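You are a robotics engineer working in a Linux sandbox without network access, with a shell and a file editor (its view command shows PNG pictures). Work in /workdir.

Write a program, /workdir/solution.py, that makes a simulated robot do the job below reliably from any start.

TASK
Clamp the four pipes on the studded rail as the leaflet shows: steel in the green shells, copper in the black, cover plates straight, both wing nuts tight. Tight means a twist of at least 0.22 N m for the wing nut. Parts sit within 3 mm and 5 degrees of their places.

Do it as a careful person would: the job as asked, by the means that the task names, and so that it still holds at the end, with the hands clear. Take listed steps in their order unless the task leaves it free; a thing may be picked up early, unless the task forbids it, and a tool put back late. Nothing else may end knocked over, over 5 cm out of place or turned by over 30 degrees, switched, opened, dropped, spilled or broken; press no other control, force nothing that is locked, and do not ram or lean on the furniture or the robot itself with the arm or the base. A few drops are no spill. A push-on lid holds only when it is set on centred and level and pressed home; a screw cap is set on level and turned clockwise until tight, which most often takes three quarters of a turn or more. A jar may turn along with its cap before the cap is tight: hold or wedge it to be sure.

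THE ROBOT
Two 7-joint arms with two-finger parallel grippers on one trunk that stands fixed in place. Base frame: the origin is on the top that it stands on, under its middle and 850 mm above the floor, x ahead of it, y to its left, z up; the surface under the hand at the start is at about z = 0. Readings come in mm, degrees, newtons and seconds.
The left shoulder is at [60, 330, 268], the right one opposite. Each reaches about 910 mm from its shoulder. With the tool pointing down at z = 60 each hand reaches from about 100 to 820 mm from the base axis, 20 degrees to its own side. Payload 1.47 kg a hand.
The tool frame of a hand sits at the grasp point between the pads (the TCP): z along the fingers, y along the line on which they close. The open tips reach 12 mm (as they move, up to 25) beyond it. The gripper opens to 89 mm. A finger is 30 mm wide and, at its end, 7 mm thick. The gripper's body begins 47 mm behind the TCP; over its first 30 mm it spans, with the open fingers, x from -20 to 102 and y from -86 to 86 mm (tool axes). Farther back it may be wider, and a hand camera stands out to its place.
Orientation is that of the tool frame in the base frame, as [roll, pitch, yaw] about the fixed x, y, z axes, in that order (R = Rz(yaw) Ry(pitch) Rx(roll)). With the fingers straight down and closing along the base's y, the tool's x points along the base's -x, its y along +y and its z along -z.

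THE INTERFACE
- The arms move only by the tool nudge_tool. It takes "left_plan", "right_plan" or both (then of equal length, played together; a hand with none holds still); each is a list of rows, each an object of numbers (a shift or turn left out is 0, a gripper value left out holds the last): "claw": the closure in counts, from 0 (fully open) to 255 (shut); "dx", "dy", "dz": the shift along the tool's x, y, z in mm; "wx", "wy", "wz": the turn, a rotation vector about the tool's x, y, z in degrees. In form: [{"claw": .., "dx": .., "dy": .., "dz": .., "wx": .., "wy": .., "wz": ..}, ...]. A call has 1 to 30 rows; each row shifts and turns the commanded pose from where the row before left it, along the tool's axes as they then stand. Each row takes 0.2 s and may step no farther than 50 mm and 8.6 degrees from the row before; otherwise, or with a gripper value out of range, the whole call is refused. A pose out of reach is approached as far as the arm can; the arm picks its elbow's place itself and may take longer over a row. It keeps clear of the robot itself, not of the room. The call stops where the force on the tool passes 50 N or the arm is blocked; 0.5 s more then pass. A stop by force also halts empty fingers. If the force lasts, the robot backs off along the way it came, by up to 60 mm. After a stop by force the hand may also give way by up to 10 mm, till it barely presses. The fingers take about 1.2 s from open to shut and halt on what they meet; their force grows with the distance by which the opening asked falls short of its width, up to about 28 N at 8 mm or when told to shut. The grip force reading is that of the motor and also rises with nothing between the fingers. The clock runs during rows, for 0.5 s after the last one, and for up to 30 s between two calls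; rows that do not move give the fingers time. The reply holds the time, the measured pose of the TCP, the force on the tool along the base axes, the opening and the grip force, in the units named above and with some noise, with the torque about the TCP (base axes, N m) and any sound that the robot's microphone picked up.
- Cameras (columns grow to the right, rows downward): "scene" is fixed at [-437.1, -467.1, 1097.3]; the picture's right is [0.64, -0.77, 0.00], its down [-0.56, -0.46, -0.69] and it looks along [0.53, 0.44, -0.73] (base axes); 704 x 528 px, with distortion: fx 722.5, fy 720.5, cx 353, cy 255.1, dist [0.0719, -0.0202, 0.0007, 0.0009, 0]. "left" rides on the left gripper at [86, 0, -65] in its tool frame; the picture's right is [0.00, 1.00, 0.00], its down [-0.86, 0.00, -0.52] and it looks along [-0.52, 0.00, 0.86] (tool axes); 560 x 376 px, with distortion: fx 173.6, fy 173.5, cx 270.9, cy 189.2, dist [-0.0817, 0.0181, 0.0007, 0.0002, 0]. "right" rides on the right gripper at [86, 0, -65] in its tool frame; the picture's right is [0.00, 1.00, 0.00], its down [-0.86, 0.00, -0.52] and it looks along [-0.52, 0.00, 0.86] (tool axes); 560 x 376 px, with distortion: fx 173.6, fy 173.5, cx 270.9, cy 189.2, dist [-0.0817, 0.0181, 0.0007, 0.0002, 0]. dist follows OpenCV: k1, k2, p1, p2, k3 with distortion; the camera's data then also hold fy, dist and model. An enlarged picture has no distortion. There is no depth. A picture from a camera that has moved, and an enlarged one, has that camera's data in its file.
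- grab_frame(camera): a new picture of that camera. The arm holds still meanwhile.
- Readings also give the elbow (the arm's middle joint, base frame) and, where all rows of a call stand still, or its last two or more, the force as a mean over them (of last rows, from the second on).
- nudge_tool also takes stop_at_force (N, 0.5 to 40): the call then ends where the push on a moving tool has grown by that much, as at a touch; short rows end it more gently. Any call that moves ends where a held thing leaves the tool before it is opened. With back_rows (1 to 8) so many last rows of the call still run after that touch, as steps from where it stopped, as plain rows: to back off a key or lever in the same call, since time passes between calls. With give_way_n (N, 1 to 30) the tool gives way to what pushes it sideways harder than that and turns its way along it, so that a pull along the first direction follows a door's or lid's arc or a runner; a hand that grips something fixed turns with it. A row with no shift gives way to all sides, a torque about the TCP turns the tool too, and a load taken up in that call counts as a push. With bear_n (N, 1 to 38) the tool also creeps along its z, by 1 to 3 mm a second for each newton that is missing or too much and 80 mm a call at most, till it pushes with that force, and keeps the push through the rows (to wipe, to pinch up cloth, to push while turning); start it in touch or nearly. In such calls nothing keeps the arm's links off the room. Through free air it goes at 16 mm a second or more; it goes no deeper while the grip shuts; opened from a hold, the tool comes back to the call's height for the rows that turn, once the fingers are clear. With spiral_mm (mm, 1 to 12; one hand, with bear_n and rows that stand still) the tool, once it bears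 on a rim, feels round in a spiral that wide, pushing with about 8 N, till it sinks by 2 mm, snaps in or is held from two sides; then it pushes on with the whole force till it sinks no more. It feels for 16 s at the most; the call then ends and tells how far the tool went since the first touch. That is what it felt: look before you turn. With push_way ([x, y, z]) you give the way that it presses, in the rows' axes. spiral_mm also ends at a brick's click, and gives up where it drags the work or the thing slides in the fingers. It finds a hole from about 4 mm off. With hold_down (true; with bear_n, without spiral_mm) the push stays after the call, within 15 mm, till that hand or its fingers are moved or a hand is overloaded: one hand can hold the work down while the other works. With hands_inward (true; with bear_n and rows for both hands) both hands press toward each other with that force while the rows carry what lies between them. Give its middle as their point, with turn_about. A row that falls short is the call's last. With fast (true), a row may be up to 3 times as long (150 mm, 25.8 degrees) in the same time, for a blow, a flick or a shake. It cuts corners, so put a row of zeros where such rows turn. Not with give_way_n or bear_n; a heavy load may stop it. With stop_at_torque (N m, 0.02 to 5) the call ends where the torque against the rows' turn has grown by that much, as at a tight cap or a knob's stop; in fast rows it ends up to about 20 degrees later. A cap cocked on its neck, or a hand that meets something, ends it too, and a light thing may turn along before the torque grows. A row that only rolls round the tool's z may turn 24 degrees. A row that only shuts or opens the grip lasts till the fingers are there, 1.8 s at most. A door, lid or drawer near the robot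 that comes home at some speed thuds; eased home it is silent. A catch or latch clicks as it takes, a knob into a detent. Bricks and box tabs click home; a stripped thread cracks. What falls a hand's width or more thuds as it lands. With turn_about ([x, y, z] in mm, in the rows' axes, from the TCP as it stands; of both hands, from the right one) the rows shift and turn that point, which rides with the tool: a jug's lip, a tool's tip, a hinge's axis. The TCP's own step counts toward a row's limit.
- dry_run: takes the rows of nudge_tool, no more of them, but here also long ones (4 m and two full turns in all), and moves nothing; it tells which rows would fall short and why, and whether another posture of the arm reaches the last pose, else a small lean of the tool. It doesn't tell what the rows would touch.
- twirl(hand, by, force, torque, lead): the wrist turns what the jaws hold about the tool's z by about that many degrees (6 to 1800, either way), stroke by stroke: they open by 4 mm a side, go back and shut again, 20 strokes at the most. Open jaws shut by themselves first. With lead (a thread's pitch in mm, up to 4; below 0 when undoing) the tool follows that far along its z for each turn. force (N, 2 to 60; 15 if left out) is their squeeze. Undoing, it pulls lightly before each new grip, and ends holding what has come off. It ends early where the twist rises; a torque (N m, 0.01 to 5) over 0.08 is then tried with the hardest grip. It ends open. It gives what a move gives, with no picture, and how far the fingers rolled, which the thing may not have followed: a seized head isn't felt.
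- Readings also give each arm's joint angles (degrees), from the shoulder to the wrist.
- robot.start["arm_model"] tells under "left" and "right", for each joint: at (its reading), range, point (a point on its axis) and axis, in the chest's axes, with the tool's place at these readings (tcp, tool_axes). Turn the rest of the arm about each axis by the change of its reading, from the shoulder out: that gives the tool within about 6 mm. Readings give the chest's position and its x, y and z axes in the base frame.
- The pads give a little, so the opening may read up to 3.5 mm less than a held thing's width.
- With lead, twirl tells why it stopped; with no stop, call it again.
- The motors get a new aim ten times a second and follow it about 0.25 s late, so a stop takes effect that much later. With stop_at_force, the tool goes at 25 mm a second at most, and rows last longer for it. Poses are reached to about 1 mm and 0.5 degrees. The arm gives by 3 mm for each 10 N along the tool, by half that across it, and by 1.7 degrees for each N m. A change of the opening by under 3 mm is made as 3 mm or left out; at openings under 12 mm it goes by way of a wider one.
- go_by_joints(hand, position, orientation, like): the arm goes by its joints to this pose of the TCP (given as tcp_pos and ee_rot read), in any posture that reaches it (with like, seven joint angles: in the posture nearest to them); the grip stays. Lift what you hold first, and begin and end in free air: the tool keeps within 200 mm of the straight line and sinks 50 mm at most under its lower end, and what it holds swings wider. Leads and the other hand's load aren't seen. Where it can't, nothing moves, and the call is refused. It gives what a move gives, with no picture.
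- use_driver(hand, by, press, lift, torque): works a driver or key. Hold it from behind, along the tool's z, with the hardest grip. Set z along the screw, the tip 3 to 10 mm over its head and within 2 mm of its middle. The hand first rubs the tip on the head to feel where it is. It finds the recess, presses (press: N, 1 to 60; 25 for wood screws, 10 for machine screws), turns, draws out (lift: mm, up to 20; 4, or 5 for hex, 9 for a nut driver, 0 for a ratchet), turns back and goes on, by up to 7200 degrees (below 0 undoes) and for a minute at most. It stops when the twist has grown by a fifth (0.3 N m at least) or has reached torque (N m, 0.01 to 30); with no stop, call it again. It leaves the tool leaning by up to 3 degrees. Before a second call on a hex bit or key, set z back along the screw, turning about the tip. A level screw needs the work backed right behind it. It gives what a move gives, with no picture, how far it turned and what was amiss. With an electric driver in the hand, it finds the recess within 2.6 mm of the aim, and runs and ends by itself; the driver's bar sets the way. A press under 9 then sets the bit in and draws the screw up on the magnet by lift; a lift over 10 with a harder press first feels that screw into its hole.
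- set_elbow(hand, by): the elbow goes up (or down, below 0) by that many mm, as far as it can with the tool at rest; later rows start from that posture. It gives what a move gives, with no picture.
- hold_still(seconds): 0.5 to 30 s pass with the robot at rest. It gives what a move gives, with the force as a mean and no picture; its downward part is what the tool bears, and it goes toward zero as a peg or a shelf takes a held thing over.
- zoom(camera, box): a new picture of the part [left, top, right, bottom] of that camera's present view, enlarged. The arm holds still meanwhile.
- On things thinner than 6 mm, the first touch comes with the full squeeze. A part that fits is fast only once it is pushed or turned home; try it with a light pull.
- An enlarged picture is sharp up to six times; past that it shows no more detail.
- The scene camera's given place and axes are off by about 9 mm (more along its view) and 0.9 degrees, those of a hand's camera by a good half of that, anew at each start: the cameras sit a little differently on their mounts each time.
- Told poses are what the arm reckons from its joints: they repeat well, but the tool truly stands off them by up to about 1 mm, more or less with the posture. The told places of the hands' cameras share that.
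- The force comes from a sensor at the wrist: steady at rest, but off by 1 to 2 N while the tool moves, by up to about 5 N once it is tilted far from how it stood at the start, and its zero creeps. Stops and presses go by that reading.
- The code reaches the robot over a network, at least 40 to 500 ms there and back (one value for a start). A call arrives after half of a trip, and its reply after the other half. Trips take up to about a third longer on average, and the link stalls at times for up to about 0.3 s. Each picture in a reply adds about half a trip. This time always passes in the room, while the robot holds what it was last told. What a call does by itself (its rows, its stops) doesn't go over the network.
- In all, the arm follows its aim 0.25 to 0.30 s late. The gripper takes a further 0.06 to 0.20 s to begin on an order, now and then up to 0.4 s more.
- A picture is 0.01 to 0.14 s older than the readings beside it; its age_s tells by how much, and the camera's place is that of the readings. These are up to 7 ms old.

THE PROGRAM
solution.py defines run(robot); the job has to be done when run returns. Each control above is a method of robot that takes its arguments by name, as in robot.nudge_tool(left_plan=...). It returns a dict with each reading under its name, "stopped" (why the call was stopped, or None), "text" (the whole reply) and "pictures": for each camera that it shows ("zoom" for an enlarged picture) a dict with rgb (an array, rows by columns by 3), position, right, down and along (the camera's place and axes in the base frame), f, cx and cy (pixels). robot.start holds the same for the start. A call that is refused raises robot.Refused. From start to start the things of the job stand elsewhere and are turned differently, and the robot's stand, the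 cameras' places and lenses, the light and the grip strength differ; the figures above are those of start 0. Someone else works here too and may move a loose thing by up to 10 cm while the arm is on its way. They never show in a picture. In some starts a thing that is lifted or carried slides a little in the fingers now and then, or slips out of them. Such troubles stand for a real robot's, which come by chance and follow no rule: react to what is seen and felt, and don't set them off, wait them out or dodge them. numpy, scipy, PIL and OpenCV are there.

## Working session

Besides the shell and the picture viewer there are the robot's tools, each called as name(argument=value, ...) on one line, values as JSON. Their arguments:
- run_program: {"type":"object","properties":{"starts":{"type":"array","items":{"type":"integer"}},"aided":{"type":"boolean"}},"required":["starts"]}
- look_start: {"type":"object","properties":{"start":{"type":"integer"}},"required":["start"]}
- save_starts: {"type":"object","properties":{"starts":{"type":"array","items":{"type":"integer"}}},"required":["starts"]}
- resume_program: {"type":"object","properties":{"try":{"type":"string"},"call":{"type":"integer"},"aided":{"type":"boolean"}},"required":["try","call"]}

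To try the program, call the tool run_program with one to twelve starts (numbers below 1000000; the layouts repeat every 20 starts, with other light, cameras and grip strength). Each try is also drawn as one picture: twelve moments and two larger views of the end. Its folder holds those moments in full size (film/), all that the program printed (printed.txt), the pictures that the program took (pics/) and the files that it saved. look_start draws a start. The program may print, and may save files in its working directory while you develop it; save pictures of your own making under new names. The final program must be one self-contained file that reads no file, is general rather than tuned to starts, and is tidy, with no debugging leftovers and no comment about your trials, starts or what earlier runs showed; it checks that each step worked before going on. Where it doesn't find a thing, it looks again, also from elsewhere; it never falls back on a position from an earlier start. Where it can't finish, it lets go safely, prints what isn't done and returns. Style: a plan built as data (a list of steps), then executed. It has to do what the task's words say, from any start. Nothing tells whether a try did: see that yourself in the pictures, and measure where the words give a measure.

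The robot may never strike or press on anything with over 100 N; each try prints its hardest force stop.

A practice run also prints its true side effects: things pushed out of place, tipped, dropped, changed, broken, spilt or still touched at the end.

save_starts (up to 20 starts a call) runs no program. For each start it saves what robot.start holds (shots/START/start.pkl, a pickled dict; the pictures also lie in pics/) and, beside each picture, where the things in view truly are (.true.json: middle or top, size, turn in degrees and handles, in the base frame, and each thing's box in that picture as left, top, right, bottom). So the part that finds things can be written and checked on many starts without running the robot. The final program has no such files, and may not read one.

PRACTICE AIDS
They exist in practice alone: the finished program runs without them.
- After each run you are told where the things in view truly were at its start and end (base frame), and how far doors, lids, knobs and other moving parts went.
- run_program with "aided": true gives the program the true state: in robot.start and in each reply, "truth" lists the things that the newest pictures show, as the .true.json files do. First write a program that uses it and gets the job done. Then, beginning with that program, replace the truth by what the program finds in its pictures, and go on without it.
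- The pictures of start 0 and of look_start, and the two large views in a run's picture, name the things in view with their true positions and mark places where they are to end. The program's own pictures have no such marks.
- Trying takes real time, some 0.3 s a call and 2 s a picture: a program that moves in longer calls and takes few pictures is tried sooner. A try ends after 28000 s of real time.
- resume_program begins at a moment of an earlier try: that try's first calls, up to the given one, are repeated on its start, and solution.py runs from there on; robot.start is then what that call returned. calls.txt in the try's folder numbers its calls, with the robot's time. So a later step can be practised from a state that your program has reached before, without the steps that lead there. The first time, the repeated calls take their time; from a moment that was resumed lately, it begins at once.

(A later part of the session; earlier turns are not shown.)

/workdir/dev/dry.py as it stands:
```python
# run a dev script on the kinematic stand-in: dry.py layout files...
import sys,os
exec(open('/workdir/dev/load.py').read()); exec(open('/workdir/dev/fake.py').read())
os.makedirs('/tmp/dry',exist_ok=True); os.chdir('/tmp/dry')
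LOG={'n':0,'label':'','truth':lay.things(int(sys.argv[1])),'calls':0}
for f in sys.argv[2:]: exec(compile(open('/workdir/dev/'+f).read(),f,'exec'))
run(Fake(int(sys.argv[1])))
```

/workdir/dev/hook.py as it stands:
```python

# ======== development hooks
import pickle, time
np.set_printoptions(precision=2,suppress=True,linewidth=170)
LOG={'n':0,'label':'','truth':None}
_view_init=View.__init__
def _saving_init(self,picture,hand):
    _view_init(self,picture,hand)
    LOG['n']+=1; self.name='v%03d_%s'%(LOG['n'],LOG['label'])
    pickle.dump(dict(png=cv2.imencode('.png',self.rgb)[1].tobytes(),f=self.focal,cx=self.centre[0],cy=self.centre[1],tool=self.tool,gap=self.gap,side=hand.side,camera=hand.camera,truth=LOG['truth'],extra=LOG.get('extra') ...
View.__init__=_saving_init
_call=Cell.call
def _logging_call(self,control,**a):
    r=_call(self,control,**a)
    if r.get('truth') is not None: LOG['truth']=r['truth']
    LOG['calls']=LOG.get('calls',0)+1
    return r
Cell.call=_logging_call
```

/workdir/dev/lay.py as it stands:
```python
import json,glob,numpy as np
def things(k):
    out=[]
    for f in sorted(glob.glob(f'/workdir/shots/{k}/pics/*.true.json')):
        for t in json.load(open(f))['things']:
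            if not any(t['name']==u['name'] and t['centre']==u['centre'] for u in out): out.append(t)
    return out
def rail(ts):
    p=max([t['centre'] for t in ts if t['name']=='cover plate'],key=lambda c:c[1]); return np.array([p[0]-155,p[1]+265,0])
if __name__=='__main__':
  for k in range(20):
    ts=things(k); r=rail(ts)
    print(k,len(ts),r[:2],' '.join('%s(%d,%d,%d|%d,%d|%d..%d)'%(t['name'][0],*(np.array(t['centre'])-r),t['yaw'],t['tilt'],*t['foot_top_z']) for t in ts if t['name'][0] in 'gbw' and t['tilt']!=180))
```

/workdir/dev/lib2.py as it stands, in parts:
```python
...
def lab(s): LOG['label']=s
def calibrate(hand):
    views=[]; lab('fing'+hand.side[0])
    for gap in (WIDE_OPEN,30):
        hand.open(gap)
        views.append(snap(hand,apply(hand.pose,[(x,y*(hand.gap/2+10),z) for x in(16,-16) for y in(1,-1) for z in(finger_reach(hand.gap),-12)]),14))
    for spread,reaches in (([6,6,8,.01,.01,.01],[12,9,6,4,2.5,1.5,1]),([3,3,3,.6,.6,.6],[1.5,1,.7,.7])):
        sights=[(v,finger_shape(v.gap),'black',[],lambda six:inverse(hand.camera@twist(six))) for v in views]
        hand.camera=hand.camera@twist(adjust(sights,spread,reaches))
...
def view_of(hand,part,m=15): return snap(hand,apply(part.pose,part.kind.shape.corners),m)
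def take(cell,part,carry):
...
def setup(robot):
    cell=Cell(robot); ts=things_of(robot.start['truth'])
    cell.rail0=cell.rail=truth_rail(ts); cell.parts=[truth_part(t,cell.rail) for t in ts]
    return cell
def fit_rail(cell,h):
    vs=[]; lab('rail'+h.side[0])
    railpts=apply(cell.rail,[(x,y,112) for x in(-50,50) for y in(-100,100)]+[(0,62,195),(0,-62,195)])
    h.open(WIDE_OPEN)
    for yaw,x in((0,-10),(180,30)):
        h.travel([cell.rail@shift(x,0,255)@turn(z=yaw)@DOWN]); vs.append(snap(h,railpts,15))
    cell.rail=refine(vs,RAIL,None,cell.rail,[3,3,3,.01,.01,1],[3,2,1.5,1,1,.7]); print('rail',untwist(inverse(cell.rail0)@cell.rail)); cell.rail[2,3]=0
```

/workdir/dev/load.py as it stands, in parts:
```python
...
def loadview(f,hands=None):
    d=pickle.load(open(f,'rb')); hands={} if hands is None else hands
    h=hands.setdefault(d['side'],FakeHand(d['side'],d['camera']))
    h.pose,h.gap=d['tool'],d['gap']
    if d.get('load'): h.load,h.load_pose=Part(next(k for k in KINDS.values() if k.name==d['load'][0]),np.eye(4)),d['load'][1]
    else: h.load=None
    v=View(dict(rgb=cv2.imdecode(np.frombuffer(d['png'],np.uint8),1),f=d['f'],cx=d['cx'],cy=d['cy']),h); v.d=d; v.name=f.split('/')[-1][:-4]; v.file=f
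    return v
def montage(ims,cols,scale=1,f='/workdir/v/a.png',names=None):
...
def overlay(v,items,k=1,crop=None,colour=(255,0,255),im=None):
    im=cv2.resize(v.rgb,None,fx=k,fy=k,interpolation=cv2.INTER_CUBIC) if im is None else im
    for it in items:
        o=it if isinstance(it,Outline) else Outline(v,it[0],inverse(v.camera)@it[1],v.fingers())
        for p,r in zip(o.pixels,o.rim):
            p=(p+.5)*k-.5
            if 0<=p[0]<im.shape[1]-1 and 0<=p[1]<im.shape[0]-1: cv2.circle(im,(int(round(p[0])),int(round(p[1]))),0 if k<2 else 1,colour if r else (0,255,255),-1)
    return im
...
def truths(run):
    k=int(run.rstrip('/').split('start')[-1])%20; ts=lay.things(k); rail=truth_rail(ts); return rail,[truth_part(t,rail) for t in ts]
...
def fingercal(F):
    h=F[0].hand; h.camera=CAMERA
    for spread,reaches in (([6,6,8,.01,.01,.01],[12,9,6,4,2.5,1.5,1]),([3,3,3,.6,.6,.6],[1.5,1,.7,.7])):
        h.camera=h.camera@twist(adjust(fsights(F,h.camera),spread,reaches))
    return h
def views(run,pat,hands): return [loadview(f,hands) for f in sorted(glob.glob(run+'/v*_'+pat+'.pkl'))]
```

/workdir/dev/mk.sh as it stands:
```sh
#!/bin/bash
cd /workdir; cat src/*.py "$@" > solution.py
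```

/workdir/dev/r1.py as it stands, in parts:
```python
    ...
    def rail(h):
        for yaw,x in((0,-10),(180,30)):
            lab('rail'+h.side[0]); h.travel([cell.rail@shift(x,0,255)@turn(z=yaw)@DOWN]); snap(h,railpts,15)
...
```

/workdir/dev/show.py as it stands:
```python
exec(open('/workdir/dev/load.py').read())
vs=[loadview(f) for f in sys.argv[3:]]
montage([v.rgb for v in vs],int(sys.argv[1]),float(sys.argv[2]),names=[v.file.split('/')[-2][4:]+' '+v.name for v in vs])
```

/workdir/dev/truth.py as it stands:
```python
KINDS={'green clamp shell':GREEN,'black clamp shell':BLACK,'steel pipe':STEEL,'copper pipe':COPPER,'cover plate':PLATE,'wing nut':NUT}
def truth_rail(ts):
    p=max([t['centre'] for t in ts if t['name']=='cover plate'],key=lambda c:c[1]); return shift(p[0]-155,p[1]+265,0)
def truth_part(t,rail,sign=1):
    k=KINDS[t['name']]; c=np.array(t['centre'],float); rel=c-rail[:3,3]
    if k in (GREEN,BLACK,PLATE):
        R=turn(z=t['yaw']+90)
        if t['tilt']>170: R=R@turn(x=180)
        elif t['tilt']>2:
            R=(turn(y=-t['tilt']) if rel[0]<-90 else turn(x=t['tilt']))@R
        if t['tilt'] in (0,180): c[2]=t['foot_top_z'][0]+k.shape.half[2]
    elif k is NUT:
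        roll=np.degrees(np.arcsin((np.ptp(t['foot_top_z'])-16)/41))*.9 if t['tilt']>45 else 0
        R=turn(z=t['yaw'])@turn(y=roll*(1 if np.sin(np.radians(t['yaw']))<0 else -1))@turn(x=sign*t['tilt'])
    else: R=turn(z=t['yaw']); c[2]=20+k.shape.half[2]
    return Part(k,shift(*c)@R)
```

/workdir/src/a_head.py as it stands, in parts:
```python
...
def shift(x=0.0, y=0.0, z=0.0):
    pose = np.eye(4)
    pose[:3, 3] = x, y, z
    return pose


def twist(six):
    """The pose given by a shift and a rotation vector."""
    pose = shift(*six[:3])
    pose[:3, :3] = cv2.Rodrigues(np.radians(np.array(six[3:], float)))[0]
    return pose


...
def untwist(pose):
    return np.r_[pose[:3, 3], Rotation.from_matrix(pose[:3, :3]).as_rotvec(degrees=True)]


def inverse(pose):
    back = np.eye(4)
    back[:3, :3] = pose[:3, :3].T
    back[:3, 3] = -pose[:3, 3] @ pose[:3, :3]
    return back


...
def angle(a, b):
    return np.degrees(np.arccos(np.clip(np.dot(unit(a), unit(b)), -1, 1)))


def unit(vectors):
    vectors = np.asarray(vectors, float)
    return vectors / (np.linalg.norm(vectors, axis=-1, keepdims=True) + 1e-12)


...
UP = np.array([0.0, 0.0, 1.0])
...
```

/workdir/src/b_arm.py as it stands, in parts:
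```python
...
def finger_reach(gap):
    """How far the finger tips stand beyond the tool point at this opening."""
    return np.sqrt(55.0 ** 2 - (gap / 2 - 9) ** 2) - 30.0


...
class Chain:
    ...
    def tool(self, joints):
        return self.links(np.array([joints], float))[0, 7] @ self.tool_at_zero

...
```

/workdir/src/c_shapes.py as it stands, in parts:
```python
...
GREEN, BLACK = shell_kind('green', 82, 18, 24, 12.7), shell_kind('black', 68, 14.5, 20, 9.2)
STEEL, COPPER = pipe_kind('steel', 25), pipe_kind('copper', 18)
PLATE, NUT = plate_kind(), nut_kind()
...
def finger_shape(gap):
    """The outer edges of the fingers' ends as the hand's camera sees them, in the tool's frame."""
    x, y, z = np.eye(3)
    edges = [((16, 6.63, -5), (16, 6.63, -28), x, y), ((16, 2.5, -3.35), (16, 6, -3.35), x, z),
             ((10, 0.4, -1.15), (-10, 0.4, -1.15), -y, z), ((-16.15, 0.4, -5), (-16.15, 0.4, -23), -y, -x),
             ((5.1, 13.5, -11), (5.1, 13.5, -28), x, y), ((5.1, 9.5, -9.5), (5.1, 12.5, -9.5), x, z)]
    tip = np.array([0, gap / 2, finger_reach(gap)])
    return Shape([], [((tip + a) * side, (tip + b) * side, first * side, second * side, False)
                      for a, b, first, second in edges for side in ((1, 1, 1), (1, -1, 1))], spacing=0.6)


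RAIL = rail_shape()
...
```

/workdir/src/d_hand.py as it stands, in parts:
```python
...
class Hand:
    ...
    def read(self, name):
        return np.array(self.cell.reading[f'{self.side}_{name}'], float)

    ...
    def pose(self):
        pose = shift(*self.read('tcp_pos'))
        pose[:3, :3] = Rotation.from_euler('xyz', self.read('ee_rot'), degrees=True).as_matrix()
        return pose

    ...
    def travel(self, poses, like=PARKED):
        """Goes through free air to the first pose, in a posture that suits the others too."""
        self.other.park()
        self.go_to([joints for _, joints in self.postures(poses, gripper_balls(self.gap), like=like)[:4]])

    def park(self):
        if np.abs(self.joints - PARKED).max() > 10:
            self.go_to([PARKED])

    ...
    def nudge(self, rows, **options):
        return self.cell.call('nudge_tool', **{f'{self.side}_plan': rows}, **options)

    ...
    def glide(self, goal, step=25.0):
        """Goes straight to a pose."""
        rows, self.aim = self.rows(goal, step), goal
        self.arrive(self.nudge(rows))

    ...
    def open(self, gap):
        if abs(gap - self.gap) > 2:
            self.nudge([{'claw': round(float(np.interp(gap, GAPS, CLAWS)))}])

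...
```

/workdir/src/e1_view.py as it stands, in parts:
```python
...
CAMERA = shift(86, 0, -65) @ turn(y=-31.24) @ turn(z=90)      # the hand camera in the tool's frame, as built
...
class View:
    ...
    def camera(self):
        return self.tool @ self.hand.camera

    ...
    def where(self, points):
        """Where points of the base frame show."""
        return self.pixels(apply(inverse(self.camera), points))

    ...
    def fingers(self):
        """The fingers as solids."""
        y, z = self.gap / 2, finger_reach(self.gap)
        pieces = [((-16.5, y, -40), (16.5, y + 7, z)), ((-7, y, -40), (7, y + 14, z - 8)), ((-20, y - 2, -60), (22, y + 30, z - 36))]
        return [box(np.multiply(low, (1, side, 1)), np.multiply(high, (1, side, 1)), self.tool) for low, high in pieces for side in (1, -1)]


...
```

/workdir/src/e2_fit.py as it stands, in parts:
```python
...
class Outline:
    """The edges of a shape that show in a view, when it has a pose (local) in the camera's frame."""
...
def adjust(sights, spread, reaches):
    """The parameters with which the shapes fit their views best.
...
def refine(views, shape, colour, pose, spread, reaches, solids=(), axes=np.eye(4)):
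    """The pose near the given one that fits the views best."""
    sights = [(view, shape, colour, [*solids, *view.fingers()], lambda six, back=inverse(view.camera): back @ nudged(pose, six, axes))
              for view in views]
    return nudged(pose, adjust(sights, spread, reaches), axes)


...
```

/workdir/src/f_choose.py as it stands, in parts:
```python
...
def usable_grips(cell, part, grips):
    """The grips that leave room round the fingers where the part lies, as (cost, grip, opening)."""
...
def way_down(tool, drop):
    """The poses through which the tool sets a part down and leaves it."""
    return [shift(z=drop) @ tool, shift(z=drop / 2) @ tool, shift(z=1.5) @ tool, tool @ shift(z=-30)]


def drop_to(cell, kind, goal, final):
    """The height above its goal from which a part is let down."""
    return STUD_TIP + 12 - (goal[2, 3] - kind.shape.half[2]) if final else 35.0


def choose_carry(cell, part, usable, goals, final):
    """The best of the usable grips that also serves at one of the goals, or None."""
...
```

```bash
cd /workdir && cat > dev/cal6.py <<'E'
exec(open('/workdir/dev/load.py').read())
ims=[]
for run in ['/workdir/runs/010_start8']+sorted(glob.glob('/workdir/runs/014_*')):
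    hands={}; rail0,parts=truths(run); print(run)
    for s in 'rl': fingercal(views(run,'fing'+s,hands))
    for v in views(run,'hover',hands):
        part=min([p for p in parts],key=lambda p:np.linalg.norm(p.pose[:2,3]-v.tool[:2,3])); k=part.kind
        if abs(part.pose[2,2])<.9999: continue
        out=[]
        for sp in ([3,3,.01,.01,.01,3],[3,3,3,.01,.01,3]):
            P=refine([v],k.shape,k.colour,part.pose,sp,[3,2,1.2,.8,.6,.6,.6]); out.append((P[:3,3]-part.pose[:3,3])@v.tool[:3,:3])
        print(' ',v.hand.side,k.name,part.pose[:3,3],v.tool[:2,0],*out)
        if len(ims)<4 and run[-2:]=='14' and v.name[:4] in('v007','v019'): ims.append(overlay(v,[(k.shape,P)],1.5))
montage(ims,2)
E
python3 dev/cal6.py
```

```text
/workdir/runs/010_start8
  left green shell [ 113. -157.    9.] [ 0.02 -1.  ] [-1.38  1.02 -0.  ] [-1.77  1.05  0.74]
  right green shell [190.   0.  21.] [1. 0.] [-1.52 -0.05 -0.01] [-1.43 -0.07 -0.19]
  left green shell [190. -70.  21.] [-1. -0.] [-0.62  0.42  0.  ] [-1.02  0.44  0.86]
/workdir/runs/014_start14
  right green shell [202.  36.  21.] [0.51 0.86] [-1.23  0.4  -0.01] [-1.59  0.4   0.87]
  right green shell [114.  86.   9.] [0. 1.] [-1.    0.23  0.  ] [-1.44  0.22  1.14]
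  left green shell [190. -70.  21.] [-1.  0.] [-1.4  -0.31  0.  ] [-1.75 -0.31  0.84]
  left green shell [ 190. -140.   21.] [-1.  0.] [-1.26  0.01  0.01] [-1.72  0.    1.14]
  left black shell [291.    70.    19.25] [-1.  0.] [-1.22  0.29 -0.  ] [-1.76  0.28  1.1 ]
/workdir/runs/014_start5
  right green shell [ 240. -150.   21.] [ 0.97 -0.  ] [-2.52  0.81  0.67] [-2.69  0.82  1.  ]
  left green shell [ 240. -220.   21.] [-1. -0.] [ 0.6  -0.07 -0.  ] [ 0.2  -0.09  1.57]
  left green shell [ 240. -290.   21.] [1. 0.] [-2.   -1.2   0.01] [-2.61 -1.23  2.09]
  left black shell [200.    17.    19.25] [-0.97  0.22] [ 0.12 -0.18  0.  ] [-0.28 -0.2   0.66]
```

```bash
cd /workdir && cat > dev/cal6.py <<'E'
exec(open('/workdir/dev/load.py').read())
ims=[]
def tl(v):
    t=v.d['truth']; return t['things'] if isinstance(t,dict) else t
for run in ['/workdir/runs/010_start8']+sorted(glob.glob('/workdir/runs/014_*')):
    hands={}; rail0,parts=truths(run); print(run)
    for s in 'rl': fingercal(views(run,'fing'+s,hands))
    for f in sorted(glob.glob(run+'/v*_held.pkl')):
        v=loadview(f,hands); k=v.hand.load.kind
        if k in(STEEL,COPPER): continue
        P0=v.tool@v.hand.load_pose
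        t=min([t for t in tl(v) if t['name'] in KINDS],key=lambda t:np.linalg.norm(P0[:3,3]-t['centre'])); c=np.array(t['centre'])
        P=refine([v],k.shape,k.colour,P0,[3,.3,3,.5,4,1],[3,2,1.2,.8,.6,.6,.6],axes=v.tool)
        print(' ',v.hand.side,k.name,c,v.tool[:2,0],(P0[:3,3]-c)@v.tool[:3,:3],(P[:3,3]-c)@v.tool[:3,:3])
        if len(ims)<2 and run[-2:]=='14' and v.hand.side=='left': ims.append(overlay(v,[(k.shape,P),Outline(v,finger_shape(v.gap),inverse(v.hand.camera))],2))
montage(ims,1)
E
python3 dev/cal6.py
```

```text
/workdir/runs/010_start8
  left green shell [236. 312. 216.] [ 1. -0.] [-0.9  -0.25  0.02] [-1.87 -0.17  0.96]
  right green shell [236. 187. 216.] [1. 0.] [-0.85 -0.31 -0.48] [-1.27 -0.29  0.19]
  left green shell [234. 312. 216.] [-1.  0.] [-0.85 -0.1   0.22] [-1.17 -0.11  0.74]
/workdir/runs/014_start14
  right green shell [236. 313. 215.] [1. 0.] [-0.5   0.44 -0.48] [-1.69  0.44  0.82]
  right green shell [236. 188. 216.] [ 1. -0.] [-0.75  0.95  0.52] [-1.28  0.97  1.36]
  left green shell [236. 312. 216.] [1. 0.] [-1.1  -0.2   0.52] [-1.63 -0.16  1.23]
  left green shell [237. 188. 216.] [ 1. -0.] [-1.86  0.42 -0.38] [-2.09  0.47  0.2 ]
  left black shell [237. 312. 215.] [1. 0.] [-1.64 -0.2   0.47] [-2.53 -0.15  1.34]
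/workdir/runs/014_start5
  right green shell [287. 161. 217.] [0.97 0.01] [-2.65  0.27  1.86] [-2.38  0.36  2.2 ]
  right green shell [287.  38. 218.] [0.96 0.01] [-2.05  1.1   0.99] [-1.97  1.14  1.2 ]
  left green shell [286. 162. 215.] [1.   0.01] [-2.25  0.53 -0.58] [-2.26  0.59  0.62]
  left green shell [287.  37. 216.] [1.   0.01] [-2.45  0.29  0.12] [-2.55  0.39  0.45]
```

View /workdir/v/a.png

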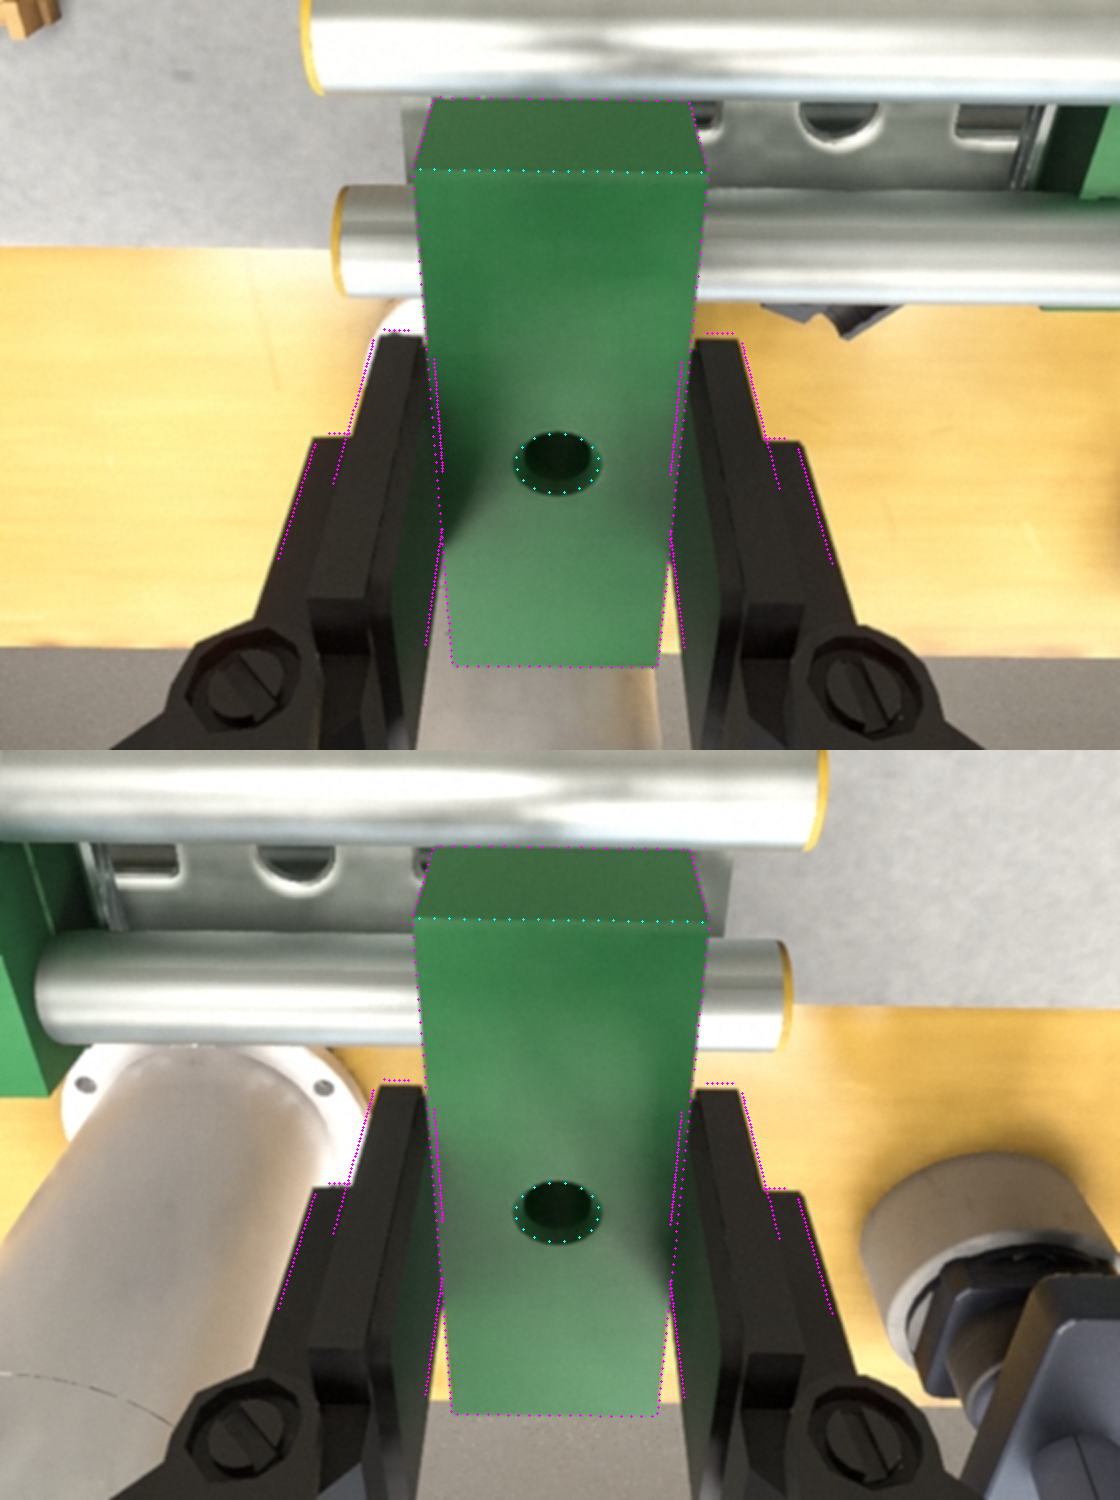

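```bash
cd /workdir && cat > dev/cal7.py <<'E'
exec(open('/workdir/dev/load.py').read())
R=[]
for run in sorted(glob.glob('/workdir/runs/008_*')):
    hands={}; rail0,parts=truths(run); F=views(run,'fingr',hands); h=fingercal(F); cam=h.camera
    S=[(v,RAIL,None,v.fingers(),lambda p,v=v:inverse(v.tool@cam@twist(p[:6]))@rail0@shift(z=p[6])) for v in views(run,'railr',hands)]
    for name in('green','black','cover'):
        for v in views(run,name,hands):
            part=min([p for p in parts if p.kind.name.startswith(name)],key=lambda p:np.linalg.norm(v.where(p.pose[:3,3])-v.size/2))
            if abs(part.pose[2,2])<.9999 or np.linalg.norm(v.where(part.pose[:3,3])-v.size/2)>60: continue
            S.append((v,part.kind.shape,part.kind.colour,v.fingers(),lambda p,v=v,P=part.pose:inverse(v.tool@cam@twist(p[:6]))@P))
    n=len(S)
    S+=[(v,finger_shape(v.gap),'black',[],lambda p,i=i:inverse(cam@twist(p[:6]))@shift(*p[7+3*i:10+3*i])) for i,v in enumerate(F)]
    p=adjust(S,[4,4,4,1,1,1,2]+[3]*6,[3,2.5,2,1.5,1.2,1,1]); R.append(p)
    print(run[-2:],n,p[:6],p[6:7],p[7:10],p[10:],untwist(inverse(CAMERA)@cam@twist(p[:6]))[3:])
R=np.array(R); print(np.median(R,0)); print(R.std(0))
E
python3 dev/cal7.py
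```

```text
21 11 [-0.1  -0.78 -0.93 -0.16  0.14  0.08] [1.73] [ 1.2   0.08 -0.66] [ 0.41  0.17 -0.14] [ 0.06  0.43 -0.04]
22 9 [ 0.11 -0.33 -0.37 -0.04 -0.   -0.01] [-0.36] [ 0.78  0.08 -0.24] [0.26 0.13 1.59] [ 0.18  0.23 -0.18]
23 9 [-0.09 -0.35 -0.9   0.17  0.11  0.18] [0.27] [ 0.99 -0.04 -0.43] [1.16 0.11 1.44] [ 0.23 -0.18 -0.2 ]
26 9 [ 0.79 -0.06  0.4   0.14 -0.29 -0.24] [-0.72] [0.45 0.35 0.53] [-0.38  0.37  0.9 ] [ 0.39 -0.46 -0.69]
27 8 [ 0.19 -1.13 -0.61 -0.22 -0.06 -0.01] [0.02] [ 1.09  0.09 -0.31] [0.38 0.08 0.3 ] [-0.09 -0.29  0.08]
29 11 [-0.21  1.14  0.07  0.64  0.06 -0.02] [-0.04] [ 0.06 -0.08  0.4 ] [-0.32 -0.04  0.71] [ 0.8   0.17 -0.14]
30 11 [ 0.11 -0.64 -0.26  0.05 -0.03  0.28] [0.14] [ 0.79 -0.27  0.22] [ 0.8  -0.09  0.15] [0.15 0.02 0.19]
31 12 [-0.11  0.18 -0.69  0.07  0.16  0.11] [0.59] [ 0.63  0.06 -0.59] [-0.34  0.18  0.16] [0.24 0.59 0.2 ]
35 11 [-0.05  0.71 -0.84  0.39  0.19  0.04] [0.11] [ 0.5   0.33 -0.54] [-0.13  0.28  0.13] [0.52 0.71 0.21]
37 11 [-0.02 -1.19  0.04 -0.27  0.01  0.08] [0.68] [ 1.08 -0.11  0.24] [-0.18 -0.06  0.89] [ 0.04  0.09 -0.18]
[-0.03 -0.34 -0.49  0.06  0.03  0.06  0.13  0.78  0.07 -0.27  0.06  0.12  0.51]
[0.27 0.72 0.44 0.26 0.13 0.13 0.63 0.34 0.18 0.42 0.5  0.14 0.56]
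```

```bash
cd /workdir && ls runs/014_start14/pics | head -8; cat > dev/tmp.py <<'E'
exec(open('/workdir/dev/load.py').read())
run='/workdir/runs/014_start14'
js=sorted(f for f in glob.glob(run+'/pics/*zoom*.json') if 'true' not in f); vs=sorted(glob.glob(run+'/v*.pkl'))
print(len(js),len(vs)); print(json.load(open(js[0])))
for j,f in list(zip(js,vs))[:14]:
    p=json.load(open(j)); v=loadview(f)
    C=shift(*p['position']); C[:3,:3]=np.array([p['right'],p['down'],p['along']]).T
    print(v.name,untwist(inverse(v.tool@CAMERA)@C),round(v.focal),v.centre,v.size)
E
python3 dev/tmp.py
```

```text
000_left.json
000_left.png
000_right.json
000_right.png
000_scene.json
000_scene.png
001_zoom.json
001_zoom.png
26 26
{'position': [283.9, -127.5, 381.7], 'right': [0.0016, 1.0, -0.0014], 'down': [0.8564, -0.0007, 0.5163], 'along': [0.5163, -0.002, -0.8564], 'f': 323.7, 'cx': 280.0, 'cy': 51.4, 'age_s': 0.024}
v001_fingr [-0.21 -0.5   0.22  0.06 -0.03  0.09] 324 [280.   51.4] [560 375]
v002_fingr [-0.31 -0.33  0.15  0.15 -0.02  0.08] 487 [279.7   3.6] [560 375]
v003_fingl [ 0.4  -0.02  0.81  0.09 -0.02  0.07] 324 [280.   51.4] [560 375]
v004_fingl [ 0.3   0.12  0.77  0.09 -0.01  0.07] 487 [279.7   3.6] [560 375]
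v005_railr [-0.47 -0.21  0.58  0.13 -0.06 -0.01] 489 [276.6 248.3] [560 375]
v006_railr [ 0.41 -0.55  0.14  0.14 -0.03  0.09] 512 [281.2 199.3] [560 375]
v007_hover [ 0.26 -0.36  0.66  0.06 -0.04  0.07] 586 [281.6 229.1] [560 375]
v008_held [ 0.41 -0.53  0.5   0.13 -0.    0.04] 468 [282.8 109.6] [560 375]
v009_set [ 0.33 -0.76  0.41  0.11  0.03  0.07] 646 [303.2 269.7] [560 375]
v010_hover [ 0.35 -0.36  0.42  0.11 -0.06  0.07] 598 [283.2 238.7] [560 375]
v011_held [ 0.04 -0.41 -0.07  0.12 -0.02  0.06] 479 [282.7 118.2] [560 375]
v012_set [ 0.2  -0.61  0.16  0.1  -0.06  0.03] 654 [287.6 276.6] [560 375]
v013_held [-0.64  0.14  0.38  0.09 -0.05  0.  ] 175 [279.  210.9] [560 375]
v014_set [-0.75  0.22  0.43  0.14 -0.01  0.  ] 260 [279.2 258.9] [560 375]
```

```bash
cd /workdir && cat > dev/cal8.py <<'E'
exec(open('/workdir/dev/load.py').read())
for run in sorted(glob.glob('/workdir/runs/008_*')):
    hands={}; rail0,parts=truths(run); F=views(run,'fingr',hands); h=fingercal(F); E=[]
    for name in('green','black'):
        for v in views(run,name,hands):
            part=min([p for p in parts if p.kind.name.startswith(name)],key=lambda p:np.linalg.norm(v.where(p.pose[:3,3])-v.size/2)); k=part.kind
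            if abs(part.pose[2,2])<.9999 or np.linalg.norm(v.where(part.pose[:3,3])-v.size/2)>60: continue
            P=refine([v],k.shape,k.colour,part.pose,[3,3,.01,.01,.01,3],[3,2,1.2,.8,.6]); d=P[:3,3]-part.pose[:3,3]
            ray=unit((v.camera[:3,3]-part.pose[:3,3])*(1,1,0))
            E.append([d@ray,*(d@v.tool[:3,:2]),*d[:2],angle(ray,v.tool[:3,0])])
    E=np.array(E); print(run[-2:],len(E),E.mean(0),E.std(0),E[:,0])
E
python3 dev/cal8.py
```

```text
21 8 [-0.   -0.61 -0.49 -0.04 -0.64 70.51] [ 0.52  0.19  0.19  0.48  0.23 30.05] [-0.36  0.67  0.27  0.8  -0.41 -0.48  0.17 -0.68]
22 6 [-0.05 -0.32 -0.07 -0.   -0.35 75.34] [ 0.24  0.23  0.18  0.19  0.19 21.1 ] [-0.05  0.25 -0.29 -0.42  0.09  0.14]
23 6 [-0.56 -1.26 -0.26 -0.51 -0.42 53.8 ] [ 0.74  0.21  0.27  0.68  0.93 31.11] [-0.96 -1.09 -1.21  0.11  0.79 -0.98]
26 6 [-0.33 -0.34  0.22 -0.03 -0.18 38.1 ] [ 0.53  0.32  0.41  0.54  0.34 40.07] [-0.53  0.25 -0.57 -0.89  0.54 -0.77]
27 5 [-0.5  -0.62  0.01  0.16 -0.41 24.13] [ 0.14  0.07  0.32  0.51  0.19 18.73] [-0.65 -0.59 -0.59 -0.42 -0.27]
29 8 [ 0.06 -0.92  0.12  0.62 -0.48 84.46] [ 0.36  0.24  0.26  0.46  0.38 15.63] [ 0.28  0.49  0.3   0.36 -0.03 -0.   -0.25 -0.69]
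30 8 [-0.36 -0.73 -0.32 -0.42 -0.07 47.16] [ 0.78  0.54  0.45  0.54  0.8  32.56] [ 0.35 -0.67  0.63 -0.69 -1.08 -0.86  0.81 -1.37]
31 9 [ 0.   -0.31 -0.38 -0.4  -0.35 48.2 ] [ 0.58  0.17  0.49  0.29  0.37 42.49] [-0.42 -0.67  0.99  0.28 -0.43 -0.05  0.9  -0.03 -0.55]
35 8 [-0.13 -0.56 -0.28 -0.24 -0.81 53.45] [ 0.66  0.34  0.61  0.35  0.21 34.64] [ 0.63  0.29 -1.07 -0.56 -0.27 -0.9  -0.01  0.88]
37 8 [-0.29 -0.23 -0.05  0.02 -0.01 61.  ] [ 0.21  0.24  0.23  0.33  0.24 37.78] [-0.56 -0.21 -0.15  0.02 -0.5  -0.36 -0.06 -0.55]
```

```bash
cd /workdir && python3 - <<'E'
p='src/c_shapes.py'; s=open(p).read()
s=s.replace("tip = np.array([0, gap / 2, finger_reach(gap)])","tip = np.array([0.75, gap / 2, finger_reach(gap)])")
open(p,'w').write(s)
E
cat > dev/r3.py <<'E'
def run(robot):
    cell=setup(robot); h=cell.hands[0]; calibrate(h); cell.hands[1].park(); fit_rail(cell,h); hands=cell.hands
    for kind,z,y in ((GREEN,125,-62.5),(PLATE,136.5,-62.5)):
        part=max([p for p in cell.parts if p.kind is kind and p.pose[2,2]>0],key=lambda p:p.pose[0,3]-.1*p.pose[1,3]); k=kind
        G=[cell.rail@shift(0,y,z+3)@t for t in kind.twins]
        c=choose_carry(cell,part,[e for e in usable_grips(cell,part,kind.grips) if e[1].width==30],G,True); hand=c.hand; print(hand.side)
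        take(cell,part,c)
        drop=drop_to(cell,k,c.goal,True); hand.travel(way_down(c.goal@inverse(hand.load_pose),drop),c.setting)
        part.pose=hand.pose@hand.load_pose; lab('held'); v=view_of(hand,part,10)
        P=refine([v],k.shape,k.colour,part.pose,[3,.3,.05,.5,4,1],[3,2,1.2,.8,.6],axes=hand.pose)
        print('  held',untwist(inverse(hand.pose)@P@inverse(hand.load_pose))); hand.load_pose=inverse(hand.pose)@P
        tool=shift(z=drop-12)@c.goal@inverse(hand.load_pose); way=(-UP@tool[:3,:3]).tolist()
        def show(n): print('  ',n,hand.pose[:3,3]-tool[:3,3],untwist(inverse(tool)@hand.pose)[3:].round(1),hand.read('force'),round(cell.reading['time_s']-t0,1),(cell.reading['stopped'] or '')[30:70])
        trials=[(0,0),(1,0),(-1,0),(2,0),(-2,0),(0,1),(0,-1),(2.5,2.5)]
        for n,(dx,dy) in enumerate(trials):
            hand.glide(shift(dx,dy,6)@tool); t0=cell.reading['time_s']; print((dx,dy),hand.pose[:2,3]-tool[:2,3])
            hand.nudge([{}]*2,bear_n=4,give_way_n=1.5,push_way=way); hand.aim=hand.pose; show('bear')
            if hand.pose[2,3]>tool[2,3]-3:
                hand.nudge([{}]*2,bear_n=4,spiral_mm=4,push_way=way); hand.aim=hand.pose; show('spiral')
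            if n<len(trials)-1:
                up=tool[2,3]+8-hand.pose[2,3]; hand.glide(shift(z=up)@hand.aim,12)
        hand.open(40); hand.load=None; part.pose=shift(z=-3)@c.goal; part.placed=True; hand.glide(shift(z=60)@hand.aim)
E
python3 dev/dry.py 14 lib2.py r3.py | tail -3;  dev/mk.sh dev/hook.py dev/truth.py dev/lib2.py dev/r3.py
```

```text
(2.5, 2.5) [2.5 2.5]
   bear [2.5 2.5 6. ] [ 0.  0. -0.] [0. 0. 0.] 0.0 
   spiral [2.5 2.5 6. ] [ 0.  0. -0.] [0. 0. 0.] 0.0 
```

run_program(starts=[14], aided=true)

```text
start 14: the program ran to its end; ended at 270 s after 99 calls; force stops 0; side effects: none; picture: runs/015_start14/film.png
truly, at the start (base frame, mm): green clamp shell middle [202.0, 36.0, 21.0], turned -31.0 degrees; green clamp shell middle [114.0, 86.0, 9.0], turned 180.0 degrees; green clamp shell middle [190.0, -70.0, 21.0], turned -90.0 degrees; green clamp shell middle [190.0, -140.0, 21.0], turned -90.0 degrees; steel pipe middle [290.0, 495.0, 32.0], turned 0.0 degrees; steel pipe middle [290.0, 551.0, 32.0], turned 0.0 degrees; black clamp shell middle [291.0, 70.0, 19.0], turned -90.0 degrees; black clamp shell middle [122.0, 219.0, 17.0], turned 148.0 degrees; black clamp shell middle [291.0, -70.0, 19.0], turned -90.0 degrees; black clamp shell middle [291.0, -140.0, 19.0], turned -90.0 degrees; copper pipe middle [290.0, 604.0, 29.0], turned 0.0 degrees; copper pipe middle [290.0, 654.0, 29.0], turned 0.0 degrees; cover plate middle [390.0, -15.0, 24.0], turned -90.0 degrees; cover plate middle [390.0, -80.0, 24.0], turned -90.0 degrees; wing nut middle [482.0, -63.0, 20.0], turned -14.0 degrees; wing nut middle [283.0, -4.0, 20.0], turned 144.0 degrees
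truly, at the end (base frame, mm): green clamp shell middle [234.0, 189.0, 125.0], turned 89.0 degrees; green clamp shell middle [114.0, 86.0, 9.0], turned 180.0 degrees; green clamp shell middle [190.0, -70.0, 21.0], turned -90.0 degrees; green clamp shell middle [190.0, -140.0, 21.0], turned -90.0 degrees; steel pipe middle [290.0, 495.0, 32.0], turned 0.0 degrees; steel pipe middle [290.0, 551.0, 32.0], turned 0.0 degrees; black clamp shell middle [291.0, 70.0, 19.0], turned -90.0 degrees; black clamp shell middle [122.0, 219.0, 17.0], turned 148.0 degrees; black clamp shell middle [291.0, -70.0, 19.0], turned -90.0 degrees; black clamp shell middle [291.0, -140.0, 19.0], turned -90.0 degrees; copper pipe middle [290.0, 604.0, 29.0], turned 0.0 degrees; copper pipe middle [290.0, 654.0, 29.0], turned 0.0 degrees; cover plate middle [390.0, -15.0, 24.0], turned -90.0 degrees; cover plate middle [235.0, 189.0, 137.0], turned -89.0 degrees; wing nut middle [482.0, -63.0, 20.0], turned -14.0 degrees; wing nut middle [283.0, -4.0, 20.0], turned 144.0 degrees
.2  0.3] [-0.1  0.   0. ] 10.0 
(-1, 0) [-0.92 -0.26]
   bear [-1.02 -0.26  3.01] [-0.   0.   0.2] [ 0.1 -0.1 -0.1] 1.0 
   spiral [  1.58   0.34 -63.49] [ 0.3  0.  -0. ] [ 0.1 -0.2 -0.1] 11.6 
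(2, 0) [ 1.78 -0.16]
   bear [ 2.08 -0.36  3.51] [-0.   0.3  0.2] [-0.1  0.  -0.2] 0.9 
   spiral [  2.38   0.34 -76.89] [-0.   0.3  0.2] [-0.1 -0.1 -0.1] 13.5 
(-2, 0) [-2.82 -1.16]
   bear [-2.82 -1.16  2.71] [ 0.3  0.  -0. ] [-0.2 -0.3  0. ] 1.0 
   spiral [  1.98   0.44 -63.99] [ 0.6  0.4 -0. ] [0.1 0.  0. ] 13.3 
(0, 1) [0.78 0.94]
   bear [-0.02  1.54  2.91] [-0.  -0.4  0.1] [-0.3  0.2 -0.1] 1.0 
   spiral [  1.28   1.24 -37.69] [-0.  -0.1  0.1] [4.3 0.1 1.1] 13.6 
(0, -1) [-0.32 -0.96]
   bear [-0.32 -0.76  2.11] [-0.  -0.1  0.1] [ 0.  -0.1 -0.2] 1.0 
   spiral [  1.38   0.84 -64.19] [ 0.2  0.5 -0. ] [-0.3  0.2 -0.2] 10.4 
(2.5, 2.5) [2.68 3.74]
   bear [2.88 3.34 2.71] [-0.1  0.1  0.1] [-0.5 -0.1 -0.1] 0.9 
   spiral [  1.08   1.44 -63.89] [-0.1  0.1  0.1] [-0.4  0.2  0. ] 11.5 
left
  hover [-0.24  0.19 -0.   -0.   -0.   -0.74] [  0.45 104.69]
  grip False w 30.0 gap 30.1 [-0.2 -0.3  0. ] [ 0.34 -0.31 -0.08  0.   -0.1   0.16]
  held [ 0.51 -0.01  0.03 -0.02  2.67  0.87]
(0, 0) [0.06 0.22]
   bear [0.36 0.32 3.33] [0.2 0.1 0.1] [-0.2 -0.3 -0.5] 1.0 
   spiral [  1.56   2.92 -60.57] [-0.   0.2 -0. ] [-0.6 -0.5  0.9] 13.6 it sank and bears again, or is held from
(1, 0) [ 0.86 -0.08]
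   bear [ 1.16 -0.08  3.13] [-0.   0.2 -0. ] [-0.4  0.2 -0.5] 1.0 
   spiral [  0.66   1.82 -60.07] [-0.   0.2 -0. ] [-0.3 -0.2 -0.7] 10.8 
(-1, 0) [-0.84  0.32]
   bear [-0.44  0.32  2.93] [-0.  -0.4 -0. ] [-0.1  0.1 -0.4] 1.0 
   spiral [  0.86   1.92 -58.67] [-0.  -0.3 -0. ] [-0.3 -0.1 -0.4] 11.2 
(2, 0) [ 1.76 -0.48]
   bear [ 1.76 -0.48  2.73] [ 0.4  0.1 -0. ] [-0.4  0.  -0.4] 1.0 
   spiral [  1.46   2.02 -60.57] [ 0.3  0.1 -0. ] [0.  0.  1.4] 11.1 
(-2, 0) [-2.14  0.02]
   bear [-1.74  0.02  2.53] [ 0.4  0.1 -0. ] [-0.2  0.  -0.6] 1.0 
   spiral [  0.76   1.52 -59.57] [ 0.4 -0.  -0. ] [-0.3  0.2 -0.5] 12.0 
(0, 1) [-0.04  1.12]
   bear [0.36 0.92 3.03] [-0.3 -0.  -0. ] [-0.1 -0.1 -0.8] 1.2 
   spiral [  1.06   1.12 -60.77] [-0.   0.5 -0. ] [0.1 0.  1.6] 10.0 
(0, -1) [ 0.06 -0.28]
   bear [ 0.36 -0.78  2.53] [-0.  -0.2 -0. ] [-0.1  0.3 -0.5] 1.0 
   spiral [  0.76   1.52 -59.87] [ 0.2 -0.2 -0. ] [ 0.4  0.  -0.4] 11.0 
(2.5, 2.5) [2.36 2.12]
   bear [2.36 2.12 2.53] [ 0.2 -0.2 -0. ] [ 0.  -0.3 -0.4] 1.0 
   spiral [  2.06   1.62 -60.57] [ 0.2 -0.2 -0. ] [ 0.1 -0.2  2.6] 9.6
```

```bash
cd /workdir && head -28 runs/015_start14/printed.txt
```

```text
rail [-0.07 -0.4   0.45 -0.   -0.   -0.08]
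left
  hover [-0.47 -0.55 -0.    0.    0.   -0.35] [  0.69 257.3 ]
  grip False w 30.0 gap 30.1 [ 0.  -0.1  0.2] [-0.3   0.26 -0.24 -0.04  0.1  -0.14]
  held [ 1.44 -0.01  0.01  0.03  0.95  1.01]
(0, 0) [0.18 0.54]
   bear [0.18 0.44 3.01] [-0.  -0.2  0.2] [-0.2 -0.1 -0.1] 1.0 
   spiral [  2.18   0.64 -60.39] [0.4 0.2 0.1] [-0.1  0.  -0.2] 10.0 
(1, 0) [ 0.98 -0.36]
   bear [ 0.38 -0.36  2.11] [ 0.1 -0.2  0.2] [-0.2  0.   0.1] 1.0 
   spiral [  1.48   0.54 -62.19] [-0.3  0.2  0.3] [-0.1  0.   0. ] 10.0 
(-1, 0) [-0.92 -0.26]
   bear [-1.02 -0.26  3.01] [-0.   0.   0.2] [ 0.1 -0.1 -0.1] 1.0 
   spiral [  1.58   0.34 -63.49] [ 0.3  0.  -0. ] [ 0.1 -0.2 -0.1] 11.6 
(2, 0) [ 1.78 -0.16]
   bear [ 2.08 -0.36  3.51] [-0.   0.3  0.2] [-0.1  0.  -0.2] 0.9 
   spiral [  2.38   0.34 -76.89] [-0.   0.3  0.2] [-0.1 -0.1 -0.1] 13.5 
(-2, 0) [-2.82 -1.16]
   bear [-2.82 -1.16  2.71] [ 0.3  0.  -0. ] [-0.2 -0.3  0. ] 1.0 
   spiral [  1.98   0.44 -63.99] [ 0.6  0.4 -0. ] [0.1 0.  0. ] 13.3 
(0, 1) [0.78 0.94]
   bear [-0.02  1.54  2.91] [-0.  -0.4  0.1] [-0.3  0.2 -0.1] 1.0 
   spiral [  1.28   1.24 -37.69] [-0.  -0.1  0.1] [4.3 0.1 1.1] 13.6 
(0, -1) [-0.32 -0.96]
   bear [-0.32 -0.76  2.11] [-0.  -0.1  0.1] [ 0.  -0.1 -0.2] 1.0 
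   spiral [  1.38   0.84 -64.19] [ 0.2  0.5 -0. ] [-0.3  0.2 -0.2] 10.4 
(2.5, 2.5) [2.68 3.74]
   bear [2.88 3.34 2.71] [-0.1  0.1  0.1] [-0.5 -0.1 -0.1] 0.9 
```

```bash
cd /workdir && python3 dev/show.py 3 0.85 runs/008_start2{1,2,3}/v*patch?.pkl
```

```text
(no output)
```

View /workdir/v/a.png

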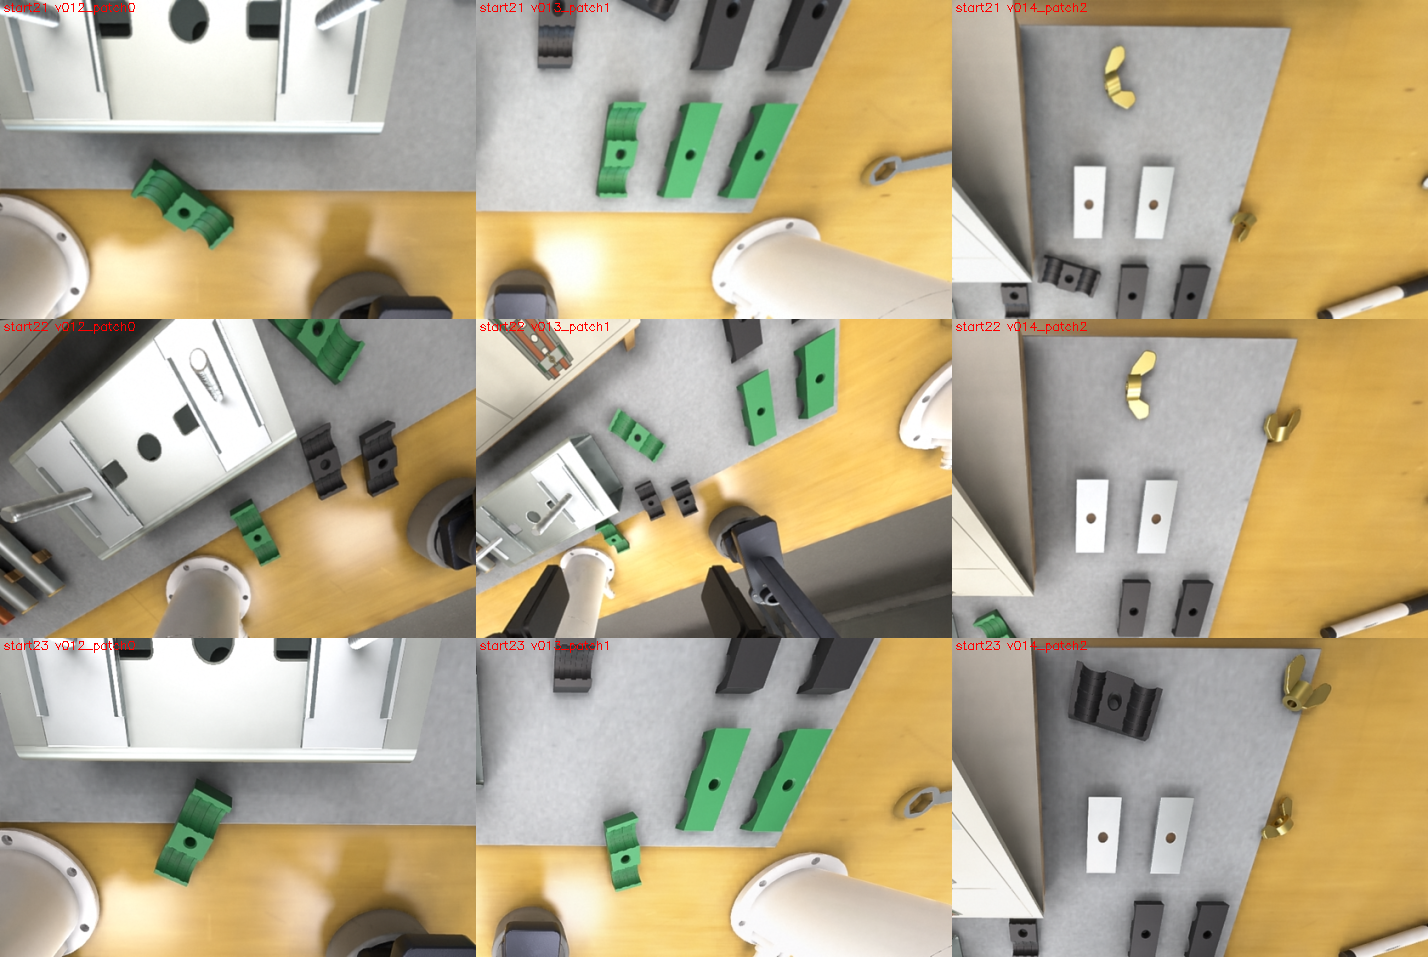

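```bash
cd /workdir && python3 dev/show.py 3 0.85 runs/008_start2{1,2,3}/v00[789]*.pkl; python3 - <<'E'
import json
import sys; sys.path.insert(0,'/workdir/dev'); import lay
print([t for t in lay.things(3) if t['name'][0] not in 'gbc' or t['name']=='copper pipe'][:8])
E
```

```text
[{'name': 'steel pipe', 'centre': [290.0, 395.0, 32.0], 'size': [220.0, 25.0, 25.0], 'yaw': 0.0, 'tilt': 0, 'foot_top_z': [20.0, 45.0], 'box': [462, -19, 570, 104]}, {'name': 'steel pipe', 'centre': [290.0, 451.0, 32.0], 'size': [220.0, 25.0, 25.0], 'yaw': 0.0, 'tilt': 0, 'foot_top_z': [20.0, 45.0], 'box': [487, -20, 588, 123]}, {'name': 'copper pipe', 'centre': [290.0, 504.0, 29.0], 'size': [220.0, 18.0, 18.0], 'yaw': 0.0, 'tilt': 0, 'foot_top_z': [20.0, 38.0], 'box': [503, 45, 572, 135]}, {'name': 'copper pipe', 'centre': [290.0, 554.0, 29.0], 'size': [220.0, 18.0, 18.0], 'yaw': 0.0, 'tilt': 0, 'foot_top_z': [20.0, 38.0], 'box': [517, 88, 566, 143]}, {'name': 'wing nut', 'centre': [404.0, -288.0, 9.0], 'size': [41.0, 16.0, 21.0], 'yaw': 146.0, 'tilt': 83, 'foot_top_z': [-7.0, 25.0], 'box': [124, 135, 136, 150]}, {'name': 'wing nut', 'centre': [496.0, -265.0, 20.0], 'size': [41.0, 16.0, 21.0], 'yaw': 60.0, 'tilt': 90, 'foot_top_z': [12.0, 28.0], 'box': [142, 175, 160, 188]}]
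```

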